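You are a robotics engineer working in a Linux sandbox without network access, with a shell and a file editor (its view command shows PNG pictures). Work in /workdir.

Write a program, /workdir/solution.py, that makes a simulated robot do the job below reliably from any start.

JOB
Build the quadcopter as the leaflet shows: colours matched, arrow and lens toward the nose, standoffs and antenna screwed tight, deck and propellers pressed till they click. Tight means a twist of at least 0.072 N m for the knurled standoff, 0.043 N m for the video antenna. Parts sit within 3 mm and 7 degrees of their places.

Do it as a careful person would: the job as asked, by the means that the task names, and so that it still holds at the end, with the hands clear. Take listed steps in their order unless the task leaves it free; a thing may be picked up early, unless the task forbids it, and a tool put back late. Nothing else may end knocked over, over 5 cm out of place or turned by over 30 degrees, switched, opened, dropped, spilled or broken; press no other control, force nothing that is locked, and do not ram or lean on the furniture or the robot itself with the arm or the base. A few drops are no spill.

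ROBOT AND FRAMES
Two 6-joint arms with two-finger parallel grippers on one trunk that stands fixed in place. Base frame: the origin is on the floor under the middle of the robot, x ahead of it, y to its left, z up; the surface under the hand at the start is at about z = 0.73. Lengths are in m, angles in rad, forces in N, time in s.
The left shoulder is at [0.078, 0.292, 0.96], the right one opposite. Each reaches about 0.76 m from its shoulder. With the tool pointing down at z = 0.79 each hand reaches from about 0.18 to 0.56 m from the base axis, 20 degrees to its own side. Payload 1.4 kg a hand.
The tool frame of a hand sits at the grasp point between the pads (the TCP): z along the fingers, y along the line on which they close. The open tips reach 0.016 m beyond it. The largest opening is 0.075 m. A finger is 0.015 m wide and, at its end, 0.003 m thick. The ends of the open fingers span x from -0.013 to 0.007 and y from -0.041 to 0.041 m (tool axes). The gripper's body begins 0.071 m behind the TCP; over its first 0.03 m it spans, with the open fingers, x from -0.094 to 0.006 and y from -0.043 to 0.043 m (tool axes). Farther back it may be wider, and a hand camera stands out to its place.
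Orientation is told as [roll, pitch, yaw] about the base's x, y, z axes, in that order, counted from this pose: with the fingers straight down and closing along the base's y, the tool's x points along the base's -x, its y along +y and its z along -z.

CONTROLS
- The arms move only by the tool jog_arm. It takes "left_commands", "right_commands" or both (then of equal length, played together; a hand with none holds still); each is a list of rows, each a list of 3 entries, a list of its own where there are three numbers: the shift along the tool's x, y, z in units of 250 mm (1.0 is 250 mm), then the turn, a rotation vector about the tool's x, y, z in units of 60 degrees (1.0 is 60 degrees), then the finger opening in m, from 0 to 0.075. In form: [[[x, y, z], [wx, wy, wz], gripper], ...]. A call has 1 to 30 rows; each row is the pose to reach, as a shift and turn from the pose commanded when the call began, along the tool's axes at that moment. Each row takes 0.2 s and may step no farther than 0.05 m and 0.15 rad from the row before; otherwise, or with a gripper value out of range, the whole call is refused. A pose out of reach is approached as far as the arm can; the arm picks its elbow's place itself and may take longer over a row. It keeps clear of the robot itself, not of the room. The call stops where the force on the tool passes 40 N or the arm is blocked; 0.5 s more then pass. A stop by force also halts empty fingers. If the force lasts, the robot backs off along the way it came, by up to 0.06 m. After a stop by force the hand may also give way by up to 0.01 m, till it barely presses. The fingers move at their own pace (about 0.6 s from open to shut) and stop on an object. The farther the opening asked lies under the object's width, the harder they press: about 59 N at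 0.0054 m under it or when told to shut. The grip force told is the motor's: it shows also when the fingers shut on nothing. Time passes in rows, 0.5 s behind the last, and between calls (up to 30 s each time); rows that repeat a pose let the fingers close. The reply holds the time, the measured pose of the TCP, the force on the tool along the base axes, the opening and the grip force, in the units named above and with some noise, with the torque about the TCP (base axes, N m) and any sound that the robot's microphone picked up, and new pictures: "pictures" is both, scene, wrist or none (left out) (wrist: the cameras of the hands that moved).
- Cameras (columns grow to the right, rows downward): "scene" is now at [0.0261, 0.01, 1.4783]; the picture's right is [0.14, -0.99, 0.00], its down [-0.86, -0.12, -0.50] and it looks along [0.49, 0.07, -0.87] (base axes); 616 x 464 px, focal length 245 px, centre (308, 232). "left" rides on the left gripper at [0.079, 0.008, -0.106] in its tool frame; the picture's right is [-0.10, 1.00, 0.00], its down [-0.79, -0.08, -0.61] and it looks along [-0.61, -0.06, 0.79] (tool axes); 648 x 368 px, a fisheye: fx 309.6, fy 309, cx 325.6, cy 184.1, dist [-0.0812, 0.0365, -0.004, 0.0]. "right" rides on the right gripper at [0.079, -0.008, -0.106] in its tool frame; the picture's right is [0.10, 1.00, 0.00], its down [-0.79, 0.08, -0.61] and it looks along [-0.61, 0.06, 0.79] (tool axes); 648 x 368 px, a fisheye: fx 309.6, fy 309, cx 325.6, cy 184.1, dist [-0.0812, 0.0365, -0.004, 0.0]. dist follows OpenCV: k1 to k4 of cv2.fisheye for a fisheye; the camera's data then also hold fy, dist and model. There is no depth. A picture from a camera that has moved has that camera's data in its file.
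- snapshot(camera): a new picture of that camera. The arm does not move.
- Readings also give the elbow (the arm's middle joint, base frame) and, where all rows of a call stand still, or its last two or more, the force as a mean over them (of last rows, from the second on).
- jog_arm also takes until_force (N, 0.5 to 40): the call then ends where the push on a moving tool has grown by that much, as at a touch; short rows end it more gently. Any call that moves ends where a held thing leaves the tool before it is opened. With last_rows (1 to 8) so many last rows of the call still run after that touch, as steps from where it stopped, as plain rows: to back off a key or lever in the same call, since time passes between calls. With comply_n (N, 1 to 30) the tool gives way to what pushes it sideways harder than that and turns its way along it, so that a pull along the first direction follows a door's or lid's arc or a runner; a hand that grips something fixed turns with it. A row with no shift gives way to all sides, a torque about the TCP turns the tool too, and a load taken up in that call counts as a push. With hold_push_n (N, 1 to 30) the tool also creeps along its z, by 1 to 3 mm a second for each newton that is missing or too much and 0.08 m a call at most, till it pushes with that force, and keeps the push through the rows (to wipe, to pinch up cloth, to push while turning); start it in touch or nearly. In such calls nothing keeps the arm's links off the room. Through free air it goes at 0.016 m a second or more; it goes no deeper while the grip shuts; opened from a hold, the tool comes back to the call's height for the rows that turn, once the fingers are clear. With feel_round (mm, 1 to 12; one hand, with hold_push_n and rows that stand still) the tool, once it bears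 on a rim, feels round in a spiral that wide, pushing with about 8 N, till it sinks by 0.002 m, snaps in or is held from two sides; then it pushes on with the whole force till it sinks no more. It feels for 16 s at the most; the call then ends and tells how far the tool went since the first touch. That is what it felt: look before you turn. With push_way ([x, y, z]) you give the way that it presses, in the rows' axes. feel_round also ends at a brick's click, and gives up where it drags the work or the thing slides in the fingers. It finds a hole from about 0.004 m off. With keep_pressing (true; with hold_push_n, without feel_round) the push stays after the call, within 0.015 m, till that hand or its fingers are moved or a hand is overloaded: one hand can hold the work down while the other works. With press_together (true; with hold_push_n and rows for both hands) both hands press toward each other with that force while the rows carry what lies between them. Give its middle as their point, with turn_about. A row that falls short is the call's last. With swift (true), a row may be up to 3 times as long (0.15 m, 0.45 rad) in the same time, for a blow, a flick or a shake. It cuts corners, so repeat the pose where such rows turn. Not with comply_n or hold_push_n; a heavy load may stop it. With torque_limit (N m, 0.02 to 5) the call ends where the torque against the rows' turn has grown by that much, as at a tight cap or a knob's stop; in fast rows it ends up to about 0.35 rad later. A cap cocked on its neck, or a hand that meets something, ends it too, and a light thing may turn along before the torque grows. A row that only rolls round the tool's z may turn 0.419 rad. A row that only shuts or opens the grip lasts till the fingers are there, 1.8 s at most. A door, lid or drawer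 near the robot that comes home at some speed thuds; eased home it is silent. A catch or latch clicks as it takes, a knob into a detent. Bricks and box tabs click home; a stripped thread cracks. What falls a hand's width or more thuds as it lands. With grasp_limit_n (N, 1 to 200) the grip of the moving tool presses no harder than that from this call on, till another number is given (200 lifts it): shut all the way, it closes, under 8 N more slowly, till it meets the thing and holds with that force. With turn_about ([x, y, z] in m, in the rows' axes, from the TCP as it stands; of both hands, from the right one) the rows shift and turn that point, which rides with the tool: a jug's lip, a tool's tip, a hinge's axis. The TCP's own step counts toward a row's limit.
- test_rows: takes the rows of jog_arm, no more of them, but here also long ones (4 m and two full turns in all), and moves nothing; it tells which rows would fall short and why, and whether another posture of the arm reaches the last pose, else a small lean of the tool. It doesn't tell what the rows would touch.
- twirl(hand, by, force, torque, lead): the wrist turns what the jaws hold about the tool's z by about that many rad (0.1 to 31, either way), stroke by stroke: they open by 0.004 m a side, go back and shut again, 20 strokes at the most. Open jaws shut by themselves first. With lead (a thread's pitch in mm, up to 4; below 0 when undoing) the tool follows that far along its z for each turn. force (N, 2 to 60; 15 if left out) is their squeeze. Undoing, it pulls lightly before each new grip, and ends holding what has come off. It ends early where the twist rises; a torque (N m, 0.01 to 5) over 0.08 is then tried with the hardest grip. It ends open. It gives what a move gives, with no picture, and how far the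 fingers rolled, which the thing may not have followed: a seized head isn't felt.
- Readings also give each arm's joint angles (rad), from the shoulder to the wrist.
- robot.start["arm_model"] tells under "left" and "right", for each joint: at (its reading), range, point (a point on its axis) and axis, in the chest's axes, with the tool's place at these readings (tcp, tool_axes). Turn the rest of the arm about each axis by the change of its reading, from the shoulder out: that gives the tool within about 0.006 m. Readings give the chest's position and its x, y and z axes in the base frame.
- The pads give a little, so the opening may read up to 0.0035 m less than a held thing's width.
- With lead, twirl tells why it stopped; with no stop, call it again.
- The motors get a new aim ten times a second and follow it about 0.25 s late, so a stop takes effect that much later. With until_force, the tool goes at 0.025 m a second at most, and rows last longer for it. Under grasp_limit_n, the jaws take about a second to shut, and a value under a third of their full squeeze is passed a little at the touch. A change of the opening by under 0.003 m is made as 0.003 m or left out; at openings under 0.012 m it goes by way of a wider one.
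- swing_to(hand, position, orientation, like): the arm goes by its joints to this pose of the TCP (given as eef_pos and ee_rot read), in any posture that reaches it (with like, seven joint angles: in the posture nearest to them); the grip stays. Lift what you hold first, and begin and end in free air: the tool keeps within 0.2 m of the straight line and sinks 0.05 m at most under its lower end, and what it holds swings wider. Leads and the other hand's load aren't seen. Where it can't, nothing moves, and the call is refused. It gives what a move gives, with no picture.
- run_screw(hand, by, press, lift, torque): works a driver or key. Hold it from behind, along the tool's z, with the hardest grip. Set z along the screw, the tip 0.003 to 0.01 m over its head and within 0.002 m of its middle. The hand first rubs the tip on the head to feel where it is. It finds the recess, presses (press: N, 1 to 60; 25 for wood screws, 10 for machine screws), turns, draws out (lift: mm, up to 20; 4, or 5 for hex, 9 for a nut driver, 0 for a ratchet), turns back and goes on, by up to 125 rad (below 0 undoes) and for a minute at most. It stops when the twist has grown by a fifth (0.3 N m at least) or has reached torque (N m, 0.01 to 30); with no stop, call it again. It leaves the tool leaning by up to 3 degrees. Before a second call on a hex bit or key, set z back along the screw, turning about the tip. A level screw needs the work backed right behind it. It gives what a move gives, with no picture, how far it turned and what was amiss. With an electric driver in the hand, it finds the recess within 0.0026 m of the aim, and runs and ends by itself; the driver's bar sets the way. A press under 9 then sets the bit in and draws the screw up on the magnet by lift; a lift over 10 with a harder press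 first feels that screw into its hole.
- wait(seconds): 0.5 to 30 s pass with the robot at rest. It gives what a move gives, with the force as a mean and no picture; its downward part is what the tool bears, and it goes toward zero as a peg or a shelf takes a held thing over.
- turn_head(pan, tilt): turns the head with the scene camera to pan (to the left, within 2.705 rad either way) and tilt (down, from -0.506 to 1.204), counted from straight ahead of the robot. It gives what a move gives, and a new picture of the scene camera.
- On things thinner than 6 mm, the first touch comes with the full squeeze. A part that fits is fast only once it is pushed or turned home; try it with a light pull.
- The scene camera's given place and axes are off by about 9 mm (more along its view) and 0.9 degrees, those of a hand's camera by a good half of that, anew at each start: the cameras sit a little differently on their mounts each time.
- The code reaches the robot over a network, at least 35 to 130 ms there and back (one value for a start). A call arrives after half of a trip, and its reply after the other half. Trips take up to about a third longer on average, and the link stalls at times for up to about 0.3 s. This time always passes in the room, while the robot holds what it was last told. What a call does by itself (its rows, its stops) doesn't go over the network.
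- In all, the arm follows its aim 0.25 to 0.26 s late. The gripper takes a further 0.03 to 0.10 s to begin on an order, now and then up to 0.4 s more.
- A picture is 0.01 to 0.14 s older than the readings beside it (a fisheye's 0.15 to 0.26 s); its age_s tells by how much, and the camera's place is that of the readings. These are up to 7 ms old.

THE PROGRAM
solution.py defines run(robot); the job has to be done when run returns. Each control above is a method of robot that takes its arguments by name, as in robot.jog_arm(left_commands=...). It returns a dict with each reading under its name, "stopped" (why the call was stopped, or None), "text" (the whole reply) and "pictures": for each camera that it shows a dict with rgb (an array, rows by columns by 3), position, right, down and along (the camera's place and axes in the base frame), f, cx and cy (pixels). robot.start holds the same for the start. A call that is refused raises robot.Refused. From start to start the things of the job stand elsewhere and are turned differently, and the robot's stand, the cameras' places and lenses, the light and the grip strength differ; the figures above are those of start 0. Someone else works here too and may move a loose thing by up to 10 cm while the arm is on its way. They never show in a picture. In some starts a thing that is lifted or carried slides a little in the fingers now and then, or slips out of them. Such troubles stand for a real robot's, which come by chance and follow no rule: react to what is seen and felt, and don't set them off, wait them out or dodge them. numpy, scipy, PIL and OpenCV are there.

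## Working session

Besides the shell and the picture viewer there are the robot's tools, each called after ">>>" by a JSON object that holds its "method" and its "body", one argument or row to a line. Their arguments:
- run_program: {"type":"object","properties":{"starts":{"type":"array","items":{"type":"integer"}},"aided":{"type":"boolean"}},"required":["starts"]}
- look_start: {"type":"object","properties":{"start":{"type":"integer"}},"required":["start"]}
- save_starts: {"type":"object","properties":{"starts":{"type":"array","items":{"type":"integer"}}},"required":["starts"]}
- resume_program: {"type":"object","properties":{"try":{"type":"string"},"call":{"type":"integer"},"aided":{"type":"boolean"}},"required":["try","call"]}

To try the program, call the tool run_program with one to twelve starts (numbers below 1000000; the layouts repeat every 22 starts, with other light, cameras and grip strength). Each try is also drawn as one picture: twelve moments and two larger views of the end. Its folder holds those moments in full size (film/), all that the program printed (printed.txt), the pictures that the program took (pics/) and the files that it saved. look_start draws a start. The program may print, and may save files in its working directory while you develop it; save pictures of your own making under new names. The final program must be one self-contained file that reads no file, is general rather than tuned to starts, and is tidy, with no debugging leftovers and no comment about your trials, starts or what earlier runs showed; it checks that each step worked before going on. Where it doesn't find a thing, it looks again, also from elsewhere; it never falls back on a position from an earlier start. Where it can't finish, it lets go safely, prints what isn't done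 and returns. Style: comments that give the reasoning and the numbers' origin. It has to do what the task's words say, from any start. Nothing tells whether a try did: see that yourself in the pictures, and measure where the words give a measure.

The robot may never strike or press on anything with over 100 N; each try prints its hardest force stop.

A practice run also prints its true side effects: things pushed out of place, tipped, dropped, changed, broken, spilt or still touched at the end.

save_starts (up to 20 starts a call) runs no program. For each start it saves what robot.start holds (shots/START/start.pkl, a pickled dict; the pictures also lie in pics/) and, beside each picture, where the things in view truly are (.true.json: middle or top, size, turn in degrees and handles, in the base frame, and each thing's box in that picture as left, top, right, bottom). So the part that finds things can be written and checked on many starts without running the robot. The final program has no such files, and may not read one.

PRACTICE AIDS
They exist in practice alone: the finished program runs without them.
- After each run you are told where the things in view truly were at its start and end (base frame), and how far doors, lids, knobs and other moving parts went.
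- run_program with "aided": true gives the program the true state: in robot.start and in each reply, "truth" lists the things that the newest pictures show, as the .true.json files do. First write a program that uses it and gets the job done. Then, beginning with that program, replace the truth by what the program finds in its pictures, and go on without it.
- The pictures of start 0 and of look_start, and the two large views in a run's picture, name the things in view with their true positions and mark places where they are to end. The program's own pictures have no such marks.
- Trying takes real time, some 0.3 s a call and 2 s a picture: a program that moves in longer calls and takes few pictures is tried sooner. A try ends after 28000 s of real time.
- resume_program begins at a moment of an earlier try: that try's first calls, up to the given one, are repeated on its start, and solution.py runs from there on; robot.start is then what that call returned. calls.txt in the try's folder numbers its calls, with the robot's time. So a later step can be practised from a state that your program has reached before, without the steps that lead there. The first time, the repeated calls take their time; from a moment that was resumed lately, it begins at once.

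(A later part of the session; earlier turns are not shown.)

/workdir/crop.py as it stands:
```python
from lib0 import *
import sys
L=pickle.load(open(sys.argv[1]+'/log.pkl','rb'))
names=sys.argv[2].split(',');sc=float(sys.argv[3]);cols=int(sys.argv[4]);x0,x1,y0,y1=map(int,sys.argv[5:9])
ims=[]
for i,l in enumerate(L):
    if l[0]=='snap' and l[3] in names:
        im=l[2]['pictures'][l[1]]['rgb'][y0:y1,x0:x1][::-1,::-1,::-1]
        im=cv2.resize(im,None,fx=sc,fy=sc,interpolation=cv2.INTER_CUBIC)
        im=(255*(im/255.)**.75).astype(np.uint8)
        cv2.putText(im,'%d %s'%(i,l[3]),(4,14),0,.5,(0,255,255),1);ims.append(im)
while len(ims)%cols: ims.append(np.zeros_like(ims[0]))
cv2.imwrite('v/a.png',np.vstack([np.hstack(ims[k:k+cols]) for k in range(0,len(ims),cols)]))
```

>>> {"method": "run_program", "body": {
  "starts": [12,34,56]
}}

```text
start 12: the program ran to its end; ended at 292 s after 248 calls; force stops 0; side effects: none; picture: runs/005_start12/film.png
truly, at the start (base frame, m): quadcopter frame middle [0.542, -0.075, 0.745], turned -180.0 degrees; red motor arm middle [0.425, 0.204, 0.754], turned 90.0 degrees; blue motor arm middle [0.556, 0.066, 0.748], turned 7.0 degrees; red motor arm middle [0.367, 0.095, 0.748], turned -85.0 degrees; blue motor arm middle [0.361, 0.252, 0.748], turned 94.0 degrees; arm clamp plate middle [0.407, -0.357, 0.743], turned -86.0 degrees; green power board middle [0.351, -0.451, 0.734], turned -78.0 degrees; flight controller middle [0.759, -0.369, 0.736], turned -141.0 degrees; nose camera middle [0.378, -0.248, 0.741], turned 81.0 degrees; radio receiver middle [0.537, -0.551, 0.739], turned -92.0 degrees; small flight battery middle [0.356, -0.188, 0.743], turned 132.0 degrees; red propeller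 middle [0.44, 0.056, 0.739], turned 114.0 degrees; blue propeller middle [0.512, 0.256, 0.739], turned 124.0 degrees; red propeller middle [0.661, 0.248, 0.739], turned -29.0 degrees; blue propeller middle [0.708, 0.358, 0.739], turned 159.0 degrees; knurled standoff middle [0.362, -0.481, 0.74], turned -83.0 degrees
truly, at the end (base frame, m): quadcopter frame middle [0.542, -0.075, 0.745], turned -180.0 degrees; red motor arm middle [0.425, 0.204, 0.754], turned 90.0 degrees; blue motor arm middle [0.556, 0.066, 0.748], turned 7.0 degrees; red motor arm middle [0.367, 0.095, 0.748], turned -85.0 degrees; blue motor arm middle [0.361, 0.252, 0.748], turned 94.0 degrees; arm clamp plate middle [0.407, -0.357, 0.743], turned -86.0 degrees; green power board middle [0.351, -0.451, 0.734], turned -78.0 degrees; flight controller middle [0.759, -0.369, 0.736], turned -141.0 degrees; nose camera middle [0.378, -0.248, 0.741], turned 81.0 degrees; radio receiver middle [0.537, -0.551, 0.739], turned -92.0 degrees; small flight battery middle [0.356, -0.188, 0.743], turned 132.0 degrees; red propeller middle [0.44, 0.056, 0.739], turned 114.0 degrees; blue propeller middle [0.512, 0.256, 0.739], turned 124.0 degrees; red propeller middle [0.661, 0.248, 0.739], turned -29.0 degrees; blue propeller middle [0.708, 0.358, 0.739], turned 159.0 degrees; knurled standoff middle [0.501, -0.403, 0.736], turned 46.0 degrees
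] [-2.3, -1.2, -0.6]
2 -0.02 [ -2.8693  -4.7724 -17.1484  -0.8418   3.8557   0.1098] [-2.1, -1.1, -0.8]
2 -0.03 [ -3.1089  -2.519  -30.1002   2.7978   3.4185  -0.1449] [-2.1, -1.1, 0.7]
2 -0.04 [ -4.3357  -2.941  -35.8664   0.7709   1.1032   0.6054] [-1.8, -0.3, 0.8]
2 -0.02 [ -6.6459  -2.1221 -24.6473  -3.2128   1.4389   0.3176] [-1.6, -1.3, -0.5]
2 0 [-2.8449 -3.0248 -8.9808  0.207   2.9654  0.1496] [2.7, -0.7, -0.4]
3 0.04 [-3.4034 -2.5319 -0.9631 38.9527  4.0915  1.5466] [0.0, 0.5, 0.2]
3 0.02 [-4.3181 -2.2401  3.1715 15.3414  2.6824  0.6717] [0.2, 0.6, -0.1]
3 0 [-3.7043 -2.7182  4.288  -1.4055  1.9932  1.2959] [-1.1, -1.5, 1.0]
3 -0.01 [-2.0788 -1.6386  0.4944 -1.6005  3.2352  0.9213] [-2.9, -1.5, -0.8]
3 -0.02 [ -3.0921  -3.5044   0.0021 -17.4257   1.7375   1.8898] [1.2, 0.1, 1.5]
3 -0.03 [ -3.9403  -2.8644  -0.0169 -22.0347   2.0473   1.0342] [-1.3, -0.4, -0.1]
3 -0.04 [ -4.6547  -2.1197  -3.575  -39.4003   0.6621   0.2628] [1.2, 0.2, -1.0]
3 -0.02 [ -4.355   -2.2716  -2.0401 -26.5853   2.5257   0.606 ] [1.9, 0.8, 0.6]
3 0 [-3.9718 -3.4782  0.7783 -6.1061  2.7301  1.0252] [0.9, -0.4, 0.1]
4 0.04 [-4.9735 -2.874  -0.5902 -4.5064 37.7683  0.0795] [-0.4, 0.2, 0.6]
4 0.02 [-1.8828 -2.1745 -0.5027 -4.9938 28.7254  1.147 ] [-0.8, -0.7, 0.9]
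4 0 [-2.7538 -3.2965  2.2669 -7.211   9.7002  0.2467] [1.0, 0.4, -1.0]
4 -0.01 [-2.8212 -2.5678  0.9086 -5.6418 -3.4197  0.1773] [-1.2, -0.8, -0.4]
4 -0.02 [ -2.4582  -2.1384  -0.7532  -2.9871 -10.5566   0.5454] [-0.6, 0.6, 0.8]
4 -0.03 [ -2.5213  -2.3667   0.6225  -4.7844 -18.5305   0.4916] [0.0, 0.3, 0.5]
4 -0.04 [ -3.4563  -2.7783   0.7715  -5.7916 -34.4847  -0.4094] [-0.5, 0.5, 0.5]
4 -0.02 [ -2.7365  -2.5059   1.4992  -4.5213 -18.613    0.2769] [-0.3, -0.4, -0.5]
4 0 [-1.2392 -2.4406  0.1181 -1.0802 -4.7351  1.7613] [-0.6, -0.9, 0.1]
5 0.04 [-2.13   -3.3434  1.4875 -2.3454 -1.5328 32.8692] [-2.1, 0.1, 1.1]
5 0.02 [-3.9835 -2.5864 -0.0188 -2.5783 -1.46   25.0153] [-0.3, -0.4, 0.1]
5 0 [-3.5557 -1.5635 -1.7991 -1.6179  0.4413  7.4432] [1.0, 0.4, -0.1]
5 -0.01 [-2.6387 -2.732   0.744  -4.8392  2.5277 -4.6403] [-0.1, 0.6, 0.3]
5 -0.02 [ -2.8187  -2.9615   1.1431  -5.0341   2.4581 -14.8201] [0.1, -0.1, -0.7]
5 -0.03 [ -3.0482  -3.938    2.3956  -5.3422   2.3672 -28.0494] [-0.3, 0.4, 0.1]
5 -0.04 [ -3.5036  -3.9818   2.4719  -5.3827   2.3434 -31.5047] [1.2, -0.5, 0.3]
5 -0.02 [ -2.4277  -2.2859  -0.0974  -2.4934   2.2841 -23.4283] [0.5, 0.3, 0.3]
5 0 [-3.9467 -2.7275  0.7362 -4.8392  2.5188 -5.9483] [-0.4, -0.8, -0.4]

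start 34: the program ran to its end; ended at 302 s after 248 calls; force stops 0; side effects: none; picture: runs/005_start34/film.png
truly, at the start (base frame, m): quadcopter frame middle [0.542, -0.075, 0.745], turned -180.0 degrees; red motor arm middle [0.425, 0.204, 0.754], turned 90.0 degrees; blue motor arm middle [0.556, 0.066, 0.748], turned 7.0 degrees; red motor arm middle [0.367, 0.095, 0.748], turned -85.0 degrees; blue motor arm middle [0.361, 0.252, 0.748], turned 94.0 degrees; arm clamp plate middle [0.407, -0.357, 0.743], turned -86.0 degrees; green power board middle [0.351, -0.451, 0.734], turned -78.0 degrees; flight controller middle [0.759, -0.369, 0.736], turned -141.0 degrees; nose camera middle [0.378, -0.248, 0.741], turned 81.0 degrees; radio receiver middle [0.537, -0.551, 0.739], turned -92.0 degrees; small flight battery middle [0.356, -0.188, 0.743], turned 132.0 degrees; red propeller middle [0.44, 0.056, 0.739], turned 114.0 degrees; blue propeller middle [0.512, 0.256, 0.739], turned 124.0 degrees; red propeller middle [0.661, 0.248, 0.739], turned -29.0 degrees; blue propeller middle [0.708, 0.358, 0.739], turned 159.0 degrees; knurled standoff middle [0.362, -0.481, 0.74], turned -83.0 degrees
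truly, at the end (base frame, m): quadcopter frame middle [0.542, -0.075, 0.745], turned -180.0 degrees; red motor arm middle [0.425, 0.204, 0.754], turned 90.0 degrees; blue motor arm middle [0.556, 0.066, 0.748], turned 7.0 degrees; red motor arm middle [0.367, 0.095, 0.748], turned -85.0 degrees; blue motor arm middle [0.361, 0.252, 0.748], turned 94.0 degrees; arm clamp plate middle [0.407, -0.357, 0.743], turned -86.0 degrees; green power board middle [0.351, -0.451, 0.734], turned -78.0 degrees; flight controller middle [0.759, -0.369, 0.736], turned -141.0 degrees; nose camera middle [0.378, -0.248, 0.741], turned 81.0 degrees; radio receiver middle [0.537, -0.551, 0.739], turned -92.0 degrees; small flight battery middle [0.356, -0.188, 0.743], turned 132.0 degrees; red propeller middle [0.44, 0.056, 0.739], turned 114.0 degrees; blue propeller middle [0.512, 0.256, 0.739], turned 124.0 degrees; red propeller middle [0.661, 0.248, 0.739], turned -29.0 degrees; blue propeller middle [0.708, 0.358, 0.739], turned 159.0 degrees; knurled standoff middle [0.501, -0.403, 0.736], turned 46.0 degrees
1.6, -1.3, 1.2]
2 -0.03 [ -8.2514  -3.7057 -17.2973 -18.1786  12.0762  -3.308 ] [-1.0, -0.4, -0.4]
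2 -0.04 [ -9.6847  -3.6917 -29.4691 -17.3109   8.8687  -4.781 ] [-1.7, 0.2, -0.1]
2 -0.02 [ -7.8071  -2.8357 -22.48   -20.9175  11.6425  -2.8883] [-0.5, 0.1, 0.6]
2 0 [ -7.6926  -3.2695   0.4431 -20.3307  11.8219  -3.7095] [1.1, 0.6, 0.4]
3 0.04 [-7.4299 -4.2107  4.9148 12.1778 11.0478 -4.4308] [1.4, 0.6, 0.6]
3 0.02 [-7.3807  0.3579  1.2066 10.321  11.1236 -4.3806] [-2.1, -0.4, -0.6]
3 0 [ -6.7474  -0.9268   1.7915 -10.9838  11.8154  -3.7467] [-1.3, -1.3, 0.4]
3 -0.01 [ -9.26    -1.7008   4.5872 -30.2682   9.1239  -4.2869] [0.3, 0.0, -1.1]
3 -0.02 [ -7.257    0.5615   1.143  -36.9098  11.7306  -4.3014] [0.3, -0.5, 0.6]
3 -0.03 [ -7.7982  -1.0375   3.2874 -47.564   10.568   -2.8767] [0.9, 0.8, 0.9]
3 -0.04 [ -6.3363  -0.4025   2.6561 -53.5555  11.0081  -3.4367] [-0.6, -0.7, -0.5]
3 -0.02 [ -6.7019   0.2113   4.113  -41.4933  11.9787  -1.7535] [-1.2, -1.0, -0.6]
3 0 [ -6.5345   0.7795   3.0676 -20.0232  11.2845  -3.5408] [-1.8, -0.7, -0.1]
4 0.04 [ -7.572   -1.1688   5.0186 -16.5112  43.1235  -2.509 ] [-2.1, 0.1, -0.8]
4 0.02 [ -6.0003   0.5002   1.7865 -16.3535  38.2111  -2.9546] [0.4, -0.3, -0.5]
4 0 [ -7.89    -1.086    4.2    -16.1359  13.0549  -2.891 ] [-1.5, -0.1, -0.2]
4 -0.01 [ -8.1319   0.2124   3.6783 -17.4597   6.073   -3.1381] [-2.9, -0.4, 1.1]
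4 -0.02 [ -6.062    0.0897   3.5521 -14.9974  -4.1292  -3.066 ] [-3.3, -1.1, -0.3]
4 -0.03 [ -8.0859  -0.807    4.1291 -16.53   -15.0184  -3.0827] [-2.0, -1.6, -0.1]
4 -0.04 [ -7.6255  -0.0795   3.105  -17.336  -28.9694  -2.5982] [0.1, -0.7, 0.1]
4 -0.02 [ -7.5281  -0.2683   0.7025 -12.6536 -15.0893  -2.5239] [-2.6, -0.4, -0.2]
4 0 [ -7.8581   1.2477  -1.788  -16.4079   1.3259  -2.8693] [-0.2, -0.1, 0.5]
5 0.04 [ -6.6773  -0.4365   0.7984 -18.7035   7.0418  28.3057] [-0.1, 0.4, 1.0]
5 0.02 [ -9.9332   0.4435   3.7187 -22.5544   6.9085  21.0508] [0.3, 0.5, 0.0]
5 0 [ -5.4703   0.2383   3.6637 -21.8687  12.6175   6.5208] [0.8, 0.3, -1.0]
5 -0.01 [ -7.151    0.5556   2.5603 -19.3858  10.2612  -5.1579] [0.9, 0.3, -0.1]
5 -0.02 [ -7.3586   0.7691   2.6343 -19.7872  10.0782 -16.3646] [-0.6, 0.3, -0.4]
5 -0.03 [ -8.4365  -0.1171   4.4481 -21.844    9.9145 -29.4423] [0.9, 0.6, 0.4]
5 -0.04 [ -8.5323  -0.1066   3.5457 -20.9991  10.754  -38.5367] [2.4, 1.5, 0.6]
5 -0.02 [ -7.8107   1.1214   3.543  -20.1218  10.82   -28.8143] [-1.4, -1.5, 0.2]
5 0 [ -7.5027  -1.1881   6.7599 -22.9245  10.1923 -13.5101] [1.2, 0.7, 0.1]

start 56: the program ran to its end; ended at 302 s after 248 calls; force stops 0; side effects: none; picture: runs/005_start56/film.png
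truly, at the start (base frame, m): quadcopter frame middle [0.542, -0.075, 0.745], turned -180.0 degrees; red motor arm middle [0.425, 0.204, 0.754], turned 90.0 degrees; blue motor arm middle [0.556, 0.066, 0.748], turned 7.0 degrees; red motor arm middle [0.367, 0.095, 0.748], turned -85.0 degrees; blue motor arm middle [0.361, 0.252, 0.748], turned 94.0 degrees; arm clamp plate middle [0.407, -0.357, 0.743], turned -86.0 degrees; green power board middle [0.351, -0.451, 0.734], turned -78.0 degrees; flight controller middle [0.759, -0.369, 0.736], turned -141.0 degrees; nose camera middle [0.378, -0.248, 0.741], turned 81.0 degrees; radio receiver middle [0.537, -0.551, 0.739], turned -92.0 degrees; small flight battery middle [0.356, -0.188, 0.743], turned 132.0 degrees; red propeller middle [0.44, 0.056, 0.739], turned 114.0 degrees; blue propeller middle [0.512, 0.256, 0.739], turned 124.0 degrees; red propeller middle [0.661, 0.248, 0.739], turned -29.0 degrees; blue propeller middle [0.708, 0.358, 0.739], turned 159.0 degrees; knurled standoff middle [0.362, -0.481, 0.74], turned -83.0 degrees
truly, at the end (base frame, m): quadcopter frame middle [0.542, -0.075, 0.745], turned -180.0 degrees; red motor arm middle [0.425, 0.204, 0.754], turned 90.0 degrees; blue motor arm middle [0.556, 0.066, 0.748], turned 7.0 degrees; red motor arm middle [0.367, 0.095, 0.748], turned -85.0 degrees; blue motor arm middle [0.361, 0.252, 0.748], turned 94.0 degrees; arm clamp plate middle [0.407, -0.357, 0.743], turned -86.0 degrees; green power board middle [0.351, -0.451, 0.734], turned -78.0 degrees; flight controller middle [0.759, -0.369, 0.736], turned -141.0 degrees; nose camera middle [0.378, -0.248, 0.741], turned 81.0 degrees; radio receiver middle [0.537, -0.551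, 0.739], turned -92.0 degrees; small flight battery middle [0.356, -0.188, 0.743], turned 132.0 degrees; red propeller middle [0.44, 0.056, 0.739], turned 114.0 degrees; blue propeller middle [0.512, 0.256, 0.739], turned 124.0 degrees; red propeller middle [0.661, 0.248, 0.739], turned -29.0 degrees; blue propeller middle [0.708, 0.358, 0.739], turned 159.0 degrees; knurled standoff middle [0.501, -0.403, 0.736], turned 46.0 degrees
-3.0, -0.2, -0.1]
2 -0.03 [ -3.1153  -0.9401 -18.5652 -19.626   12.2381   0.8253] [-2.2, -0.6, -0.6]
2 -0.04 [ -2.7298  -1.3222 -29.1697 -19.5981  13.1555   1.1702] [-1.2, 0.0, 0.1]
2 -0.02 [ -3.2227  -0.5565 -21.2922 -19.2897  12.3559  -0.2879] [1.8, 1.3, 0.6]
2 0 [ -5.0285  -1.8125   4.1109 -20.4512  11.4664  -2.0376] [1.3, -0.7, -0.2]
3 0.04 [-4.0808  0.3266  6.1028 15.7265 13.233   0.9083] [-0.1, 0.2, -0.7]
3 0.02 [-6.3486  0.1339  5.3451 11.5833 12.6837 -1.3524] [-2.6, -0.4, 0.8]
3 0 [-5.3922  0.4248  3.6273 -6.077  12.2025 -0.3866] [-2.2, -1.5, 0.0]
3 -0.01 [ -6.0983  -1.9406   6.8625 -29.0449  11.9617  -1.1176] [0.7, 0.5, 0.0]
3 -0.02 [ -4.9337   0.4139   3.9898 -34.4934  12.4751   0.0336] [-1.4, -1.1, -0.2]
3 -0.03 [ -3.8793   0.2836   3.9997 -41.2826  14.0029  -0.9293] [0.1, 0.1, -0.6]
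3 -0.04 [ -5.68    -1.1502   6.6132 -53.745   10.9041  -0.7717] [-1.3, 0.4, 0.8]
3 -0.02 [ -4.5271   0.6059   3.2987 -38.9985  12.8235  -1.5721] [-0.9, -0.3, 0.8]
3 0 [ -3.8626   0.4937   4.1186 -22.5917  13.4812  -0.8698] [-1.6, -0.3, 0.1]
4 0.04 [ -6.6073   0.0179   5.345  -24.8023  45.684   -1.5453] [-1.5, 0.3, 0.8]
4 0.02 [ -4.0037   0.4037   4.3091 -17.8663  36.1657  -0.9615] [-2.9, -0.7, 0.4]
4 0 [ -5.1336  -1.8451   7.4304 -20.2417  17.2391  -0.132 ] [-0.3, -0.7, 0.9]
4 -0.01 [ -3.4014  -0.0462   5.0542 -18.0778  12.0905  -0.4034] [-0.5, -0.8, -0.1]
4 -0.02 [ -4.1838   0.0441   4.3358 -16.6604  -3.0313  -1.1892] [0.0, 0.4, 0.2]
4 -0.03 [ -5.5415  -0.7429   1.406  -20.7259 -12.4291  -0.5499] [1.8, 0.9, -0.4]
4 -0.04 [ -4.8534   0.868   -0.0216 -14.6699 -21.9526   0.1603] [-2.2, -0.9, 0.0]
4 -0.02 [ -6.4227  -0.1183   4.9975 -24.2519 -16.5136  -1.4247] [-0.6, -0.1, 0.2]
4 0 [ -5.4215  -0.5091   5.5539 -22.6648   5.4346  -0.4334] [-1.0, -0.3, 0.1]
5 0.04 [ -4.1057   0.1626   5.908  -22.1656   8.8855  32.8823] [1.3, 0.0, -0.2]
5 0.02 [ -3.1208   0.276    5.7349 -21.7159  12.781   27.8724] [1.2, -0.4, -0.4]
5 0 [ -5.6528   0.2569   7.2738 -22.7061  10.3301   4.3408] [-2.1, -1.1, -0.1]
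5 -0.01 [ -3.7498   1.664    5.0395 -20.5794  15.1149  -3.7497] [-0.2, -0.9, -0.6]
5 -0.02 [ -5.0283   0.9254   2.3967 -14.5058  12.7642 -15.0277] [-0.1, -0.3, -0.3]
5 -0.03 [ -5.1237   0.5983   2.9675 -14.8905  12.6393 -26.1233] [-1.1, -1.2, -0.1]
5 -0.04 [ -4.6784   0.1884   3.6826 -15.3285  12.5191 -36.6781] [0.2, 0.5, 1.5]
5 -0.02 [ -5.6725   0.1134   4.2777 -15.6141  14.6302 -26.6706] [-1.8, -1.4, 0.6]
5 0 [ -4.8268   1.5772   0.8142 -13.4958  12.8333  -8.826 ] [-0.8, 0.5, 0.7]
```

```bash
cd /workdir; ls runs; tail -56 runs/*start12/printed.txt
```

```text
002_start1
003_start0
004_start7
005_start12
005_start34
005_start56
STOP stopped in row 3 (right hand): the arm was blocked; the commanded pose is now the measured one []
antenna [ 0.602  -0.3858  0.8401] 0.255 [ 4.3696 -0.4488  8.938 ]
0 0.04 [37.9244 -8.7203  7.8407 -7.2557 -1.3473 -0.0781] [2.2, 0.5, 0.0]
0 0.02 [26.212  -8.4419  8.3066 -3.0188 -1.7471  1.2118] [0.6, 0.4, 0.1]
0 0 [ 3.6307 -9.3535 10.3935 -5.8581  2.4055  1.6299] [-0.6, 0.2, 0.0]
0 -0.01 [-6.1018 -8.7465  8.3915 -2.3865  3.2379  1.8983] [-3.0, -0.4, -0.3]
0 -0.02 [-18.0152  -8.1898   6.1528  -2.7778   2.4121   2.984 ] [0.0, 0.1, -0.3]
0 -0.03 [-29.5942  -9.7089   7.9623  -5.0703   2.5553  -0.5959] [-0.5, -0.3, 0.9]
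0 -0.04 [-39.8404  -9.5306   8.0979  -5.3823   2.5604   0.1579] [1.1, -0.3, 0.0]
0 -0.02 [-25.2216  -9.3077   7.7117  -5.2225   2.551   -1.2233] [-1.1, -0.1, 0.4]
0 0 [-4.2548 -9.6692  7.5195 -6.6571  2.7276  0.7422] [0.9, -0.1, 0.8]
1 0.04 [-5.5271 29.9691  2.5146 -4.1726  2.7352 -0.5584] [0.1, 0.6, 0.8]
1 0.02 [-7.6763 31.4615 -0.5888 -0.5685  2.5792 -0.7122] [-1.8, -1.0, -0.7]
1 0 [-6.8248 20.8012  0.7821 -5.2309  3.6873  0.1654] [0.8, -0.5, -0.5]
1 -0.01 [-6.0679 11.5605  0.6127 -5.953   2.5118 -1.0691] [2.3, 1.2, -1.3]
1 -0.02 [-5.4164 -3.0442  2.2462 -8.0119  2.7174 -0.4194] [0.9, 1.4, -1.4]
1 -0.03 [ -4.7528 -12.2681   2.6727  -4.1963   3.1286   0.2396] [0.1, -0.9, -0.1]
1 -0.04 [ -4.5554 -21.5021  -3.3664  -0.883    4.1066   0.4177] [-1.4, 0.0, -0.7]
1 -0.02 [ -3.95   -20.6297  -3.1033  -2.1839   2.0771  -0.9769] [-2.2, -0.7, -0.4]
1 0 [-4.6095 -8.0545 -2.9213 -0.828   2.9446 -1.6149] [-0.6, -0.5, 0.1]
2 0.04 [-6.1676 -8.6753 38.5606 -5.5633  3.072  -1.1902] [1.1, -0.3, 1.1]
2 0.02 [-3.9097 -6.6952 29.4864 -3.4524  3.4653 -0.9237] [-1.7, -0.7, 0.2]
2 0 [-4.6535 -7.9043  9.7922 -3.7233  2.1521 -1.6535] [-1.9, 0.3, 0.3]
2 -0.01 [-4.3805 -4.78   -6.8206 -0.123   3.9441 -1.3856] [-2.3, -1.2, -0.6]
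2 -0.02 [ -2.8693  -4.7724 -17.1484  -0.8418   3.8557   0.1098] [-2.1, -1.1, -0.8]
2 -0.03 [ -3.1089  -2.519  -30.1002   2.7978   3.4185  -0.1449] [-2.1, -1.1, 0.7]
2 -0.04 [ -4.3357  -2.941  -35.8664   0.7709   1.1032   0.6054] [-1.8, -0.3, 0.8]
2 -0.02 [ -6.6459  -2.1221 -24.6473  -3.2128   1.4389   0.3176] [-1.6, -1.3, -0.5]
2 0 [-2.8449 -3.0248 -8.9808  0.207   2.9654  0.1496] [2.7, -0.7, -0.4]
3 0.04 [-3.4034 -2.5319 -0.9631 38.9527  4.0915  1.5466] [0.0, 0.5, 0.2]
3 0.02 [-4.3181 -2.2401  3.1715 15.3414  2.6824  0.6717] [0.2, 0.6, -0.1]
3 0 [-3.7043 -2.7182  4.288  -1.4055  1.9932  1.2959] [-1.1, -1.5, 1.0]
3 -0.01 [-2.0788 -1.6386  0.4944 -1.6005  3.2352  0.9213] [-2.9, -1.5, -0.8]
3 -0.02 [ -3.0921  -3.5044   0.0021 -17.4257   1.7375   1.8898] [1.2, 0.1, 1.5]
3 -0.03 [ -3.9403  -2.8644  -0.0169 -22.0347   2.0473   1.0342] [-1.3, -0.4, -0.1]
3 -0.04 [ -4.6547  -2.1197  -3.575  -39.4003   0.6621   0.2628] [1.2, 0.2, -1.0]
3 -0.02 [ -4.355   -2.2716  -2.0401 -26.5853   2.5257   0.606 ] [1.9, 0.8, 0.6]
3 0 [-3.9718 -3.4782  0.7783 -6.1061  2.7301  1.0252] [0.9, -0.4, 0.1]
4 0.04 [-4.9735 -2.874  -0.5902 -4.5064 37.7683  0.0795] [-0.4, 0.2, 0.6]
4 0.02 [-1.8828 -2.1745 -0.5027 -4.9938 28.7254  1.147 ] [-0.8, -0.7, 0.9]
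4 0 [-2.7538 -3.2965  2.2669 -7.211   9.7002  0.2467] [1.0, 0.4, -1.0]
4 -0.01 [-2.8212 -2.5678  0.9086 -5.6418 -3.4197  0.1773] [-1.2, -0.8, -0.4]
4 -0.02 [ -2.4582  -2.1384  -0.7532  -2.9871 -10.5566   0.5454] [-0.6, 0.6, 0.8]
4 -0.03 [ -2.5213  -2.3667   0.6225  -4.7844 -18.5305   0.4916] [0.0, 0.3, 0.5]
4 -0.04 [ -3.4563  -2.7783   0.7715  -5.7916 -34.4847  -0.4094] [-0.5, 0.5, 0.5]
4 -0.02 [ -2.7365  -2.5059   1.4992  -4.5213 -18.613    0.2769] [-0.3, -0.4, -0.5]
4 0 [-1.2392 -2.4406  0.1181 -1.0802 -4.7351  1.7613] [-0.6, -0.9, 0.1]
5 0.04 [-2.13   -3.3434  1.4875 -2.3454 -1.5328 32.8692] [-2.1, 0.1, 1.1]
5 0.02 [-3.9835 -2.5864 -0.0188 -2.5783 -1.46   25.0153] [-0.3, -0.4, 0.1]
5 0 [-3.5557 -1.5635 -1.7991 -1.6179  0.4413  7.4432] [1.0, 0.4, -0.1]
5 -0.01 [-2.6387 -2.732   0.744  -4.8392  2.5277 -4.6403] [-0.1, 0.6, 0.3]
5 -0.02 [ -2.8187  -2.9615   1.1431  -5.0341   2.4581 -14.8201] [0.1, -0.1, -0.7]
5 -0.03 [ -3.0482  -3.938    2.3956  -5.3422   2.3672 -28.0494] [-0.3, 0.4, 0.1]
5 -0.04 [ -3.5036  -3.9818   2.4719  -5.3827   2.3434 -31.5047] [1.2, -0.5, 0.3]
5 -0.02 [ -2.4277  -2.2859  -0.0974  -2.4934   2.2841 -23.4283] [0.5, 0.3, 0.3]
5 0 [-3.9467 -2.7275  0.7362 -4.8392  2.5188 -5.9483] [-0.4, -0.8, -0.4]
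```

```bash
cd /workdir
grep -B2 -A1 STOP runs/005_start*/printed.txt | cut -c1-250; python3 crop.py runs/005_start12 frame,plate,green 1.9 5 230 420 10 200
```

```text
runs/005_start12/printed.txt-frame [ 0.5415 -0.0925  0.7871] 0.175 [ 2.8102  1.0666 10.3588]
runs/005_start12/printed.txt-deck [ 0.3747 -0.1566  0.7904] 0.205 [1.6701 0.2934 3.1933]
runs/005_start12/printed.txt:STOP None ["right hand out of reach, approached as far as the arm can: row 16 (row 16: the arm would meet the robot's body; short by 0.005 m and 0.07 rad)"]
runs/005_start12/printed.txt:STOP None ["right hand out of reach, approached as far as the arm can: row 1 (row 1: the arm would meet the robot's body; short by 0.036 m and 0.087 rad)"]
runs/005_start12/printed.txt-deck [ 0.3105 -0.091   0.7904] 0.205 [-0.7179 -4.2681 35.1933]
runs/005_start12/printed.txt:STOP None ["right hand out of reach, approached as far as the arm can: row 1 (row 1: the arm would meet the robot's body; short by 0.006 m and 0.07 rad)"]
runs/005_start12/printed.txt-deck [ 0.3623 -0.0818  0.7873] 0.175 [2.9131 2.7456 7.3873]
--
runs/005_start12/printed.txt-plate [ 0.3799 -0.3037  0.7904] 0.205 [-0.9837  1.4229  4.9933]
runs/005_start12/printed.txt-plate [ 0.3947 -0.3694  0.7871] 0.175 [ 1.3792 -0.3677  6.3588]
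runs/005_start12/printed.txt:STOP stopped in row 3 (right hand): the arm was blocked; the commanded pose is now the measured one []
runs/005_start12/printed.txt-standoff [ 0.3971 -0.469   0.7903] 0.215 [-0.2242  6.3303 27.1623]
runs/005_start12/printed.txt-standoff [ 0.3945 -0.3632  0.7903] 0.215 [ 3.5226 -2.5199  3.8623]
runs/005_start12/printed.txt-standoff [ 0.4281 -0.427   0.7881] 0.18 [ 2.1699 -1.0822  5.0929]
runs/005_start12/printed.txt:STOP stopped in row 22 (right hand): the arm was blocked (forearm on something outside); the commanded pose is now the measured one []
runs/005_start12/printed.txt:STOP stopped in row 3 (right hand): the arm was blocked (forearm on something outside); the commanded pose is now the measured one []
runs/005_start12/printed.txt-green [ 0.2924 -0.4955  0.7913] 0.22 [19.5701 31.5252 28.9967]
runs/005_start12/printed.txt-green [ 0.3316 -0.4439  0.7857] 0.18 [ 1.8971 -0.8805  1.3645]
runs/005_start12/printed.txt-green [ 0.3531 -0.3775  0.7913] 0.22 [ 2.8517 -4.6414  1.4967]
runs/005_start12/printed.txt:STOP stopped in row 3 (right hand): the arm was blocked; the commanded pose is now the measured one []
runs/005_start12/printed.txt-green [ 0.3365 -0.4597  0.7871] 0.18 [ 2.1741 -2.7924 11.6929]
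runs/005_start12/printed.txt:STOP stopped in row 3 (right hand): the arm was blocked (forearm on something outside); the commanded pose is now the measured one []
runs/005_start12/printed.txt:STOP stopped in row 3 (right hand): the arm was blocked; the commanded pose is now the measured one []
runs/005_start12/printed.txt-rx [ 0.4894 -0.5872  0.7904] 0.205 [-158.8095  142.7785   40.8933]
runs/005_start12/printed.txt:STOP stopped in row 3 (right hand): the arm was blocked; the commanded pose is now the measured one []
runs/005_start12/printed.txt-rx [ 0.4975 -0.5061  0.7904] 0.205 [ 2.6543 -2.7121  8.5933]
runs/005_start12/printed.txt:STOP stopped in row 13 (right hand): the arm was blocked (forearm on something outside); the commanded pose is now the measured one []
runs/005_start12/printed.txt:STOP stopped in row 4 (right hand): the arm was blocked; the commanded pose is now the measured one []
runs/005_start12/printed.txt-rx [ 0.522  -0.56    0.7871] 0.175 [23.6733 76.1079 57.3588]
runs/005_start12/printed.txt:STOP stopped in row 4 (right hand): the arm was blocked (forearm on something outside); the commanded pose is now the measured one []
runs/005_start12/printed.txt:STOP stopped in row 23 (right hand): the arm was blocked; the commanded pose is now the measured one []
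runs/005_start12/printed.txt:STOP stopped in row 5 (right hand): the arm was blocked (forearm on something outside); the commanded pose is now the measured one []
runs/005_start12/printed.txt-rack [ 0.4428 -0.5368  0.7904] 0.205 [43.0603 81.7279 53.5933]
runs/005_start12/printed.txt:STOP stopped in row 1 (right hand): the arm was blocked (forearm on something outside); the commanded pose is now the measured one []
runs/005_start12/printed.txt-rack [ 0.4677 -0.5024  0.7871] 0.175 [51.1792 33.3323 42.3588]
runs/005_start12/printed.txt:STOP stopped in row 12 (right hand): the arm was blocked; the commanded pose is now the measured one []
runs/005_start12/printed.txt:STOP stopped in row 11 (right hand): the arm was blocked (forearm on something outside); the commanded pose is now the measured one []
runs/005_start12/printed.txt-antenna [ 0.5526 -0.5212  0.8401] 0.255 [-33.5941  35.9826 -15.662 ]
runs/005_start12/printed.txt:STOP stopped in row 3 (right hand): the arm was blocked; the commanded pose is now the measured one []
runs/005_start12/printed.txt-antenna [ 0.602  -0.3858  0.8401] 0.255 [ 4.3696 -0.4488  8.938 ]
--
runs/005_start34/printed.txt-frame [ 0.5415 -0.0925  0.7871] 0.175 [ 6.2102  0.6666 12.5588]
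runs/005_start34/printed.txt-deck [ 0.3747 -0.1566  0.7904] 0.205 [ 1.4701 -0.7066  2.9933]
runs/005_start34/printed.txt:STOP None ["right hand out of reach, approached as far as the arm can: row 16 (row 16: the arm would meet the robot's body; short by 0.004 m and 0.052 rad)"]
runs/005_start34/printed.txt:STOP None ["right hand out of reach, approached as far as the arm can: row 1 (row 1: the arm would meet the robot's body; short by 0.037 m and 0.07 rad)"]
runs/005_start34/printed.txt-deck [ 0.3105 -0.091   0.7904] 0.205 [-0.3179 -3.5681 35.8933]
runs/005_start34/printed.txt:STOP None ["right hand out of reach, approached as far as the arm can: row 1 (row 1: the arm would meet the robot's body; short by 0.006 m and 0.07 rad)"]
runs/005_start34/printed.txt-deck [ 0.3623 -0.0818  0.7873] 0.175 [2.8131 3.1456 8.4873]
--
runs/005_start34/printed.txt-plate [ 0.3799 -0.3037  0.7904] 0.205 [2.2163 2.2229 4.1933]
runs/005_start34/printed.txt-plate [ 0.3947 -0.3694  0.7871] 0.175 [ 1.7792 -1.4677  4.5588]
runs/005_start34/printed.txt:STOP stopped in row 2 (right hand): the arm was blocked; the commanded pose is now the measured one []
runs/005_start34/printed.txt-standoff [ 0.3971 -0.469   0.7903] 0.215 [-2.9242  7.1303 36.5623]
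runs/005_start34/printed.txt-standoff [ 0.3945 -0.3632  0.7903] 0.215 [ 1.6226 -1.3199  3.4623]
runs/005_start34/printed.txt-standoff [ 0.4281 -0.427   0.7881] 0.18 [ 1.1699 -2.7822  2.7929]
runs/005_start34/printed.txt:STOP stopped in row 3 (right hand): the arm was blocked (forearm on something outside); the commanded pose is now the measured one []
runs/005_start34/printed.txt-green [ 0.2924 -0.4955  0.7913] 0.22 [19.0701 31.8252 28.0967]
runs/005_start34/printed.txt:STOP stopped in row 5 (right hand): the arm was blocked; the commanded pose is now the measured one []
runs/005_start34/printed.txt-green [ 0.3316 -0.4439  0.7857] 0.18 [ 2.6971 -3.7805  2.1645]
runs/005_start34/printed.txt-green [ 0.3531 -0.3775  0.7913] 0.22 [ 2.7517 -3.2414  2.0967]
runs/005_start34/printed.txt-green [ 0.3365 -0.4597  0.7871] 0.18 [ 1.5741 -1.6924  1.8929]
runs/005_start34/printed.txt:STOP stopped in row 4 (right hand): the arm was blocked; the commanded pose is now the measured one []
runs/005_start34/printed.txt:STOP stopped in row 3 (right hand): the arm was blocked; the commanded pose is now the measured one []
runs/005_start34/printed.txt-rx [ 0.4894 -0.5872  0.7904] 0.205 [-160.2095  148.9785   40.6933]
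runs/005_start34/printed.txt:STOP stopped in row 3 (right hand): the arm was blocked; the commanded pose is now the measured one []
runs/005_start34/printed.txt-rx [ 0.4975 -0.5061  0.7904] 0.205 [ 4.9543 -3.5121  8.4933]
runs/005_start34/printed.txt:STOP stopped in row 13 (right hand): the arm was blocked (forearm on something outside); the commanded pose is now the measured one []
runs/005_start34/printed.txt:STOP stopped in row 4 (right hand): the arm was blocked (forearm on something outside); the commanded pose is now the measured one []
runs/005_start34/printed.txt-rx [ 0.522  -0.56    0.7871] 0.175 [19.9733 77.1079 58.2588]
runs/005_start34/printed.txt:STOP stopped in row 5 (right hand): the arm was blocked; the commanded pose is now the measured one []
runs/005_start34/printed.txt:STOP stopped in row 2 (right hand): the arm was blocked (forearm on something outside); the commanded pose is now the measured one []
runs/005_start34/printed.txt-rack [ 0.4428 -0.5368  0.7904] 0.205 [39.2603 82.1279 61.5933]
runs/005_start34/printed.txt-rack [ 0.4677 -0.5024  0.7871] 0.175 [52.6792 32.7323 49.1588]
runs/005_start34/printed.txt:STOP stopped in row 11 (right hand): the arm was blocked (forearm on something outside); the commanded pose is now the measured one []
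runs/005_start34/printed.txt:STOP stopped in row 8 (right hand): the arm was blocked; the commanded pose is now the measured one []
runs/005_start34/printed.txt-antenna [ 0.5526 -0.5212  0.8401] 0.255 [-66.0941  59.3826  -7.362 ]
runs/005_start34/printed.txt:STOP stopped in row 5 (right hand): the arm was blocked; the commanded pose is now the measured one []
runs/005_start34/printed.txt-antenna [ 0.602  -0.3858  0.8401] 0.255 [ 6.4696 -2.4488  7.738 ]
--
runs/005_start56/printed.txt-frame [ 0.5415 -0.0925  0.7871] 0.175 [4.7102 1.6666 7.8588]
runs/005_start56/printed.txt-deck [ 0.3747 -0.1566  0.7904] 0.205 [1.8701 0.3934 1.9933]
runs/005_start56/printed.txt:STOP None ["right hand out of reach, approached as far as the arm can: row 16 (row 16: the arm would meet the robot's body; short by 0.005 m and 0.087 rad)"]
runs/005_start56/printed.txt:STOP None ["right hand out of reach, approached as far as the arm can: row 1 (row 1: the arm would meet the robot's body; short by 0.034 m and 0.087 rad)"]
runs/005_start56/printed.txt-deck [ 0.3105 -0.091   0.7904] 0.205 [-0.0179 -5.9681 34.5933]
runs/005_start56/printed.txt:STOP None ["right hand out of reach, approached as far as the arm can: row 1 (row 1: the arm would meet the robot's body; short by 0.007 m and 0.087 rad)"]
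runs/005_start56/printed.txt-deck [ 0.3623 -0.0818  0.7873] 0.175 [2.7131 3.2456 7.8873]
--
runs/005_start56/printed.txt-plate [ 0.3799 -0.3037  0.7904] 0.205 [2.3163 1.3229 3.4933]
runs/005_start56/printed.txt-plate [ 0.3947 -0.3694  0.7871] 0.175 [-0.7208  1.3323  4.3588]
runs/005_start56/printed.txt:STOP stopped in row 23 (right hand): the arm was blocked; the commanded pose is now the measured one []
runs/005_start56/printed.txt:STOP stopped in row 3 (right hand): the arm was blocked; the commanded pose is now the measured one []
runs/005_start56/printed.txt-standoff [ 0.3971 -0.469   0.7903] 0.215 [-4.4242  7.5303 25.9623]
runs/005_start56/printed.txt-standoff [ 0.3945 -0.3632  0.7903] 0.215 [ 1.3226 -1.6199  6.4623]
runs/005_start56/printed.txt-standoff [ 0.4281 -0.427   0.7881] 0.18 [ 4.0699 -2.5822  4.6929]
runs/005_start56/printed.txt:STOP stopped in row 21 (right hand): the arm was blocked (forearm on something outside); the commanded pose is now the measured one []
runs/005_start56/printed.txt:STOP stopped in row 5 (right hand): the arm was blocked (forearm on something outside); the commanded pose is now the measured one []
runs/005_start56/printed.txt-green [ 0.2924 -0.4955  0.7913] 0.22 [30.2701 25.9252 23.4967]
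runs/005_start56/printed.txt:STOP stopped in row 1 (right hand): the arm was blocked; the commanded pose is now the measured one []
runs/005_start56/printed.txt-green [ 0.3316 -0.4439  0.7857] 0.18 [ 1.6971 -4.4805  2.8645]
runs/005_start56/printed.txt-green [ 0.3531 -0.3775  0.7913] 0.22 [ 3.2517 -2.2414  4.3967]
runs/005_start56/printed.txt-green [ 0.3365 -0.4597  0.7871] 0.18 [ 2.2741 -4.1924  2.2929]
runs/005_start56/printed.txt:STOP stopped in row 3 (right hand): the arm was blocked (forearm on something outside); the commanded pose is now the measured one []
runs/005_start56/printed.txt:STOP stopped in row 3 (right hand): the arm was blocked; the commanded pose is now the measured one []
runs/005_start56/printed.txt-rx [ 0.4894 -0.5872  0.7904] 0.205 [-163.7095  153.0785   39.4933]
runs/005_start56/printed.txt:STOP stopped in row 3 (right hand): the arm was blocked; the commanded pose is now the measured one []
runs/005_start56/printed.txt-rx [ 0.4975 -0.5061  0.7904] 0.205 [ 2.5543 -2.3121  5.0933]
runs/005_start56/printed.txt:STOP stopped in row 14 (right hand): the arm was blocked; the commanded pose is now the measured one []
runs/005_start56/printed.txt:STOP stopped in row 3 (right hand): the arm was blocked; the commanded pose is now the measured one []
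runs/005_start56/printed.txt-rx [ 0.522  -0.56    0.7871] 0.175 [17.5733 76.7079 55.1588]
runs/005_start56/printed.txt:STOP stopped in row 3 (right hand): the arm was blocked (forearm on something outside); the commanded pose is now the measured one []
runs/005_start56/printed.txt:STOP stopped in row 1 (right hand): the arm was blocked (forearm on something outside); the commanded pose is now the measured one []
runs/005_start56/printed.txt-rack [ 0.4428 -0.5368  0.7904] 0.205 [40.8603 81.6279 59.9933]
runs/005_start56/printed.txt-rack [ 0.4677 -0.5024  0.7871] 0.175 [46.7792 33.5323 46.4588]
runs/005_start56/printed.txt:STOP stopped in row 11 (right hand): the arm was blocked (forearm on something outside); the commanded pose is now the measured one []
runs/005_start56/printed.txt-antenna [ 0.5526 -0.5212  0.8401] 0.255 [-8.7941 20.6826 -8.362 ]
runs/005_start56/printed.txt:STOP stopped in row 1 (right hand): the arm was blocked; the commanded pose is now the measured one []
runs/005_start56/printed.txt-antenna [ 0.602  -0.3858  0.8401] 0.255 [ 4.2696 -2.7488  9.338 ]
```

View /workdir/v/a.png

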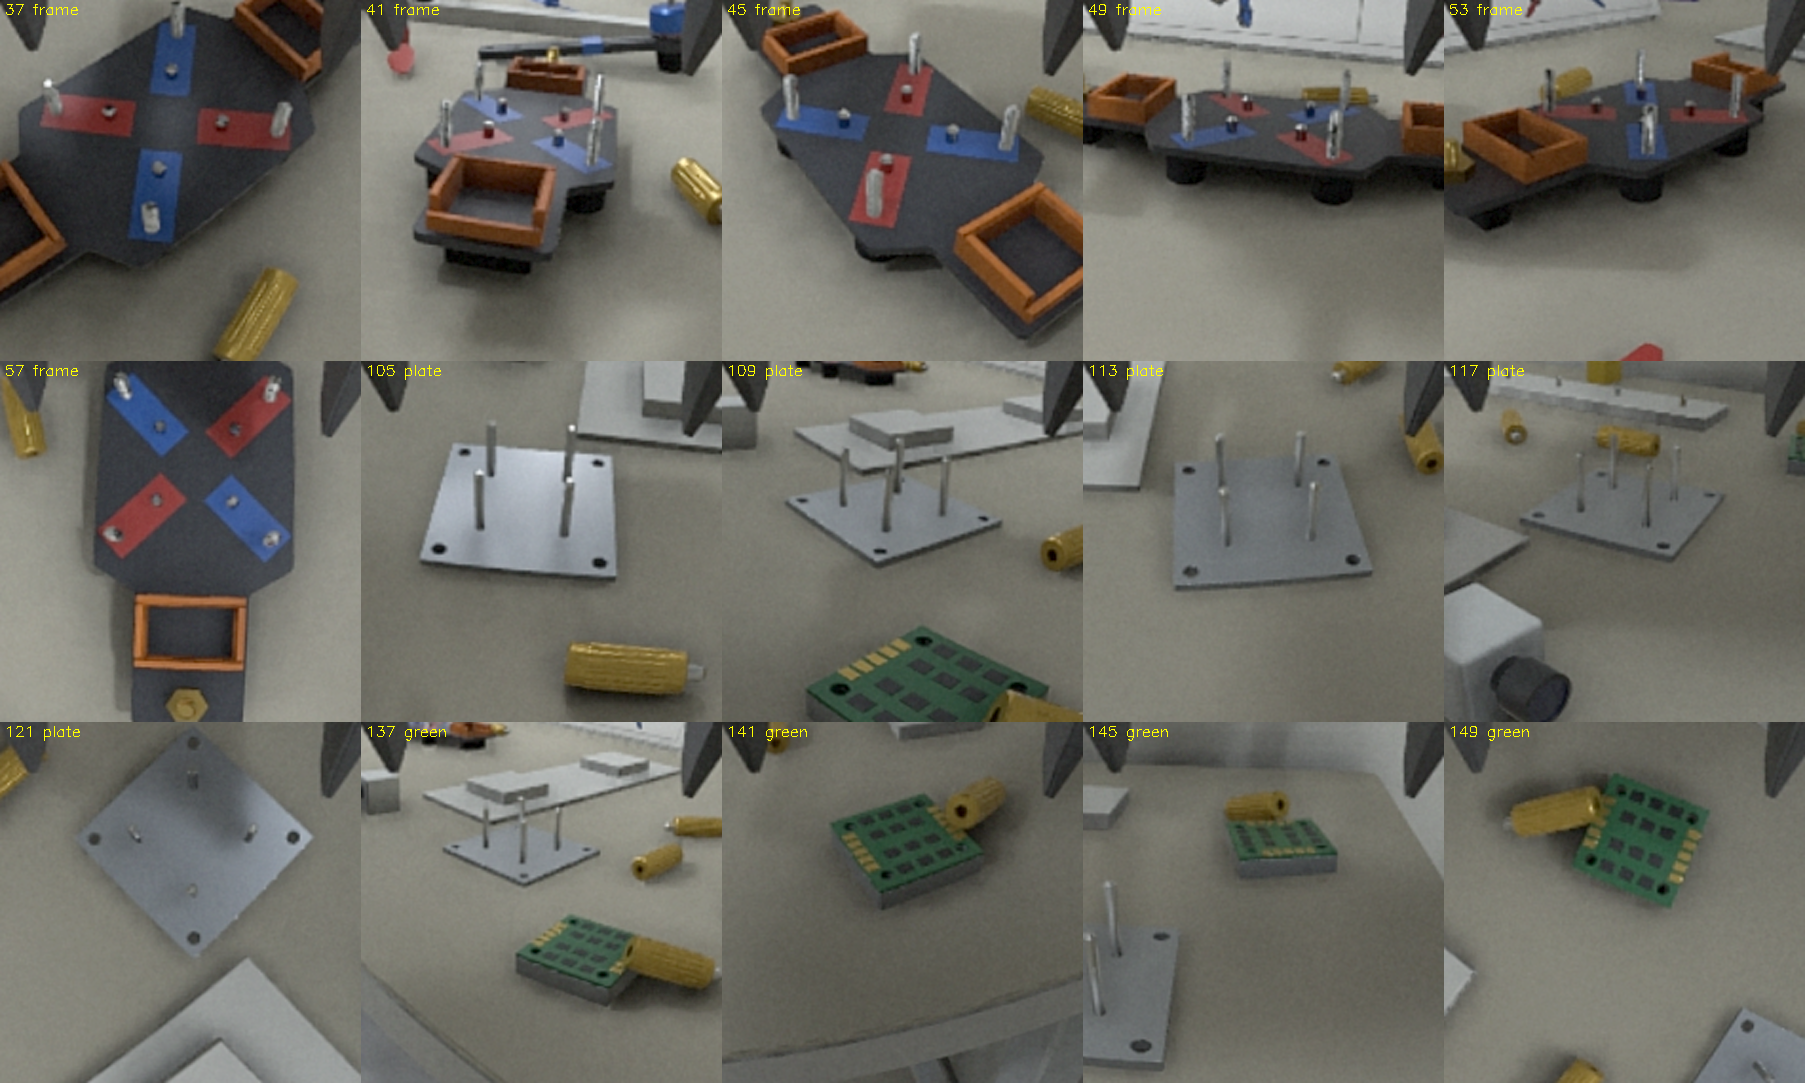

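```bash
cd /workdir
python3 crop.py runs/005_start12 deck,battery,cam,rx,rack,antenna,standoff 1.7 6 240 410 20 190; cp v/a.png v/b.png; python3 crop.py runs/005_start12 arm,prop 1.5 4 170 480 0 220
```

```text
(no output)
```

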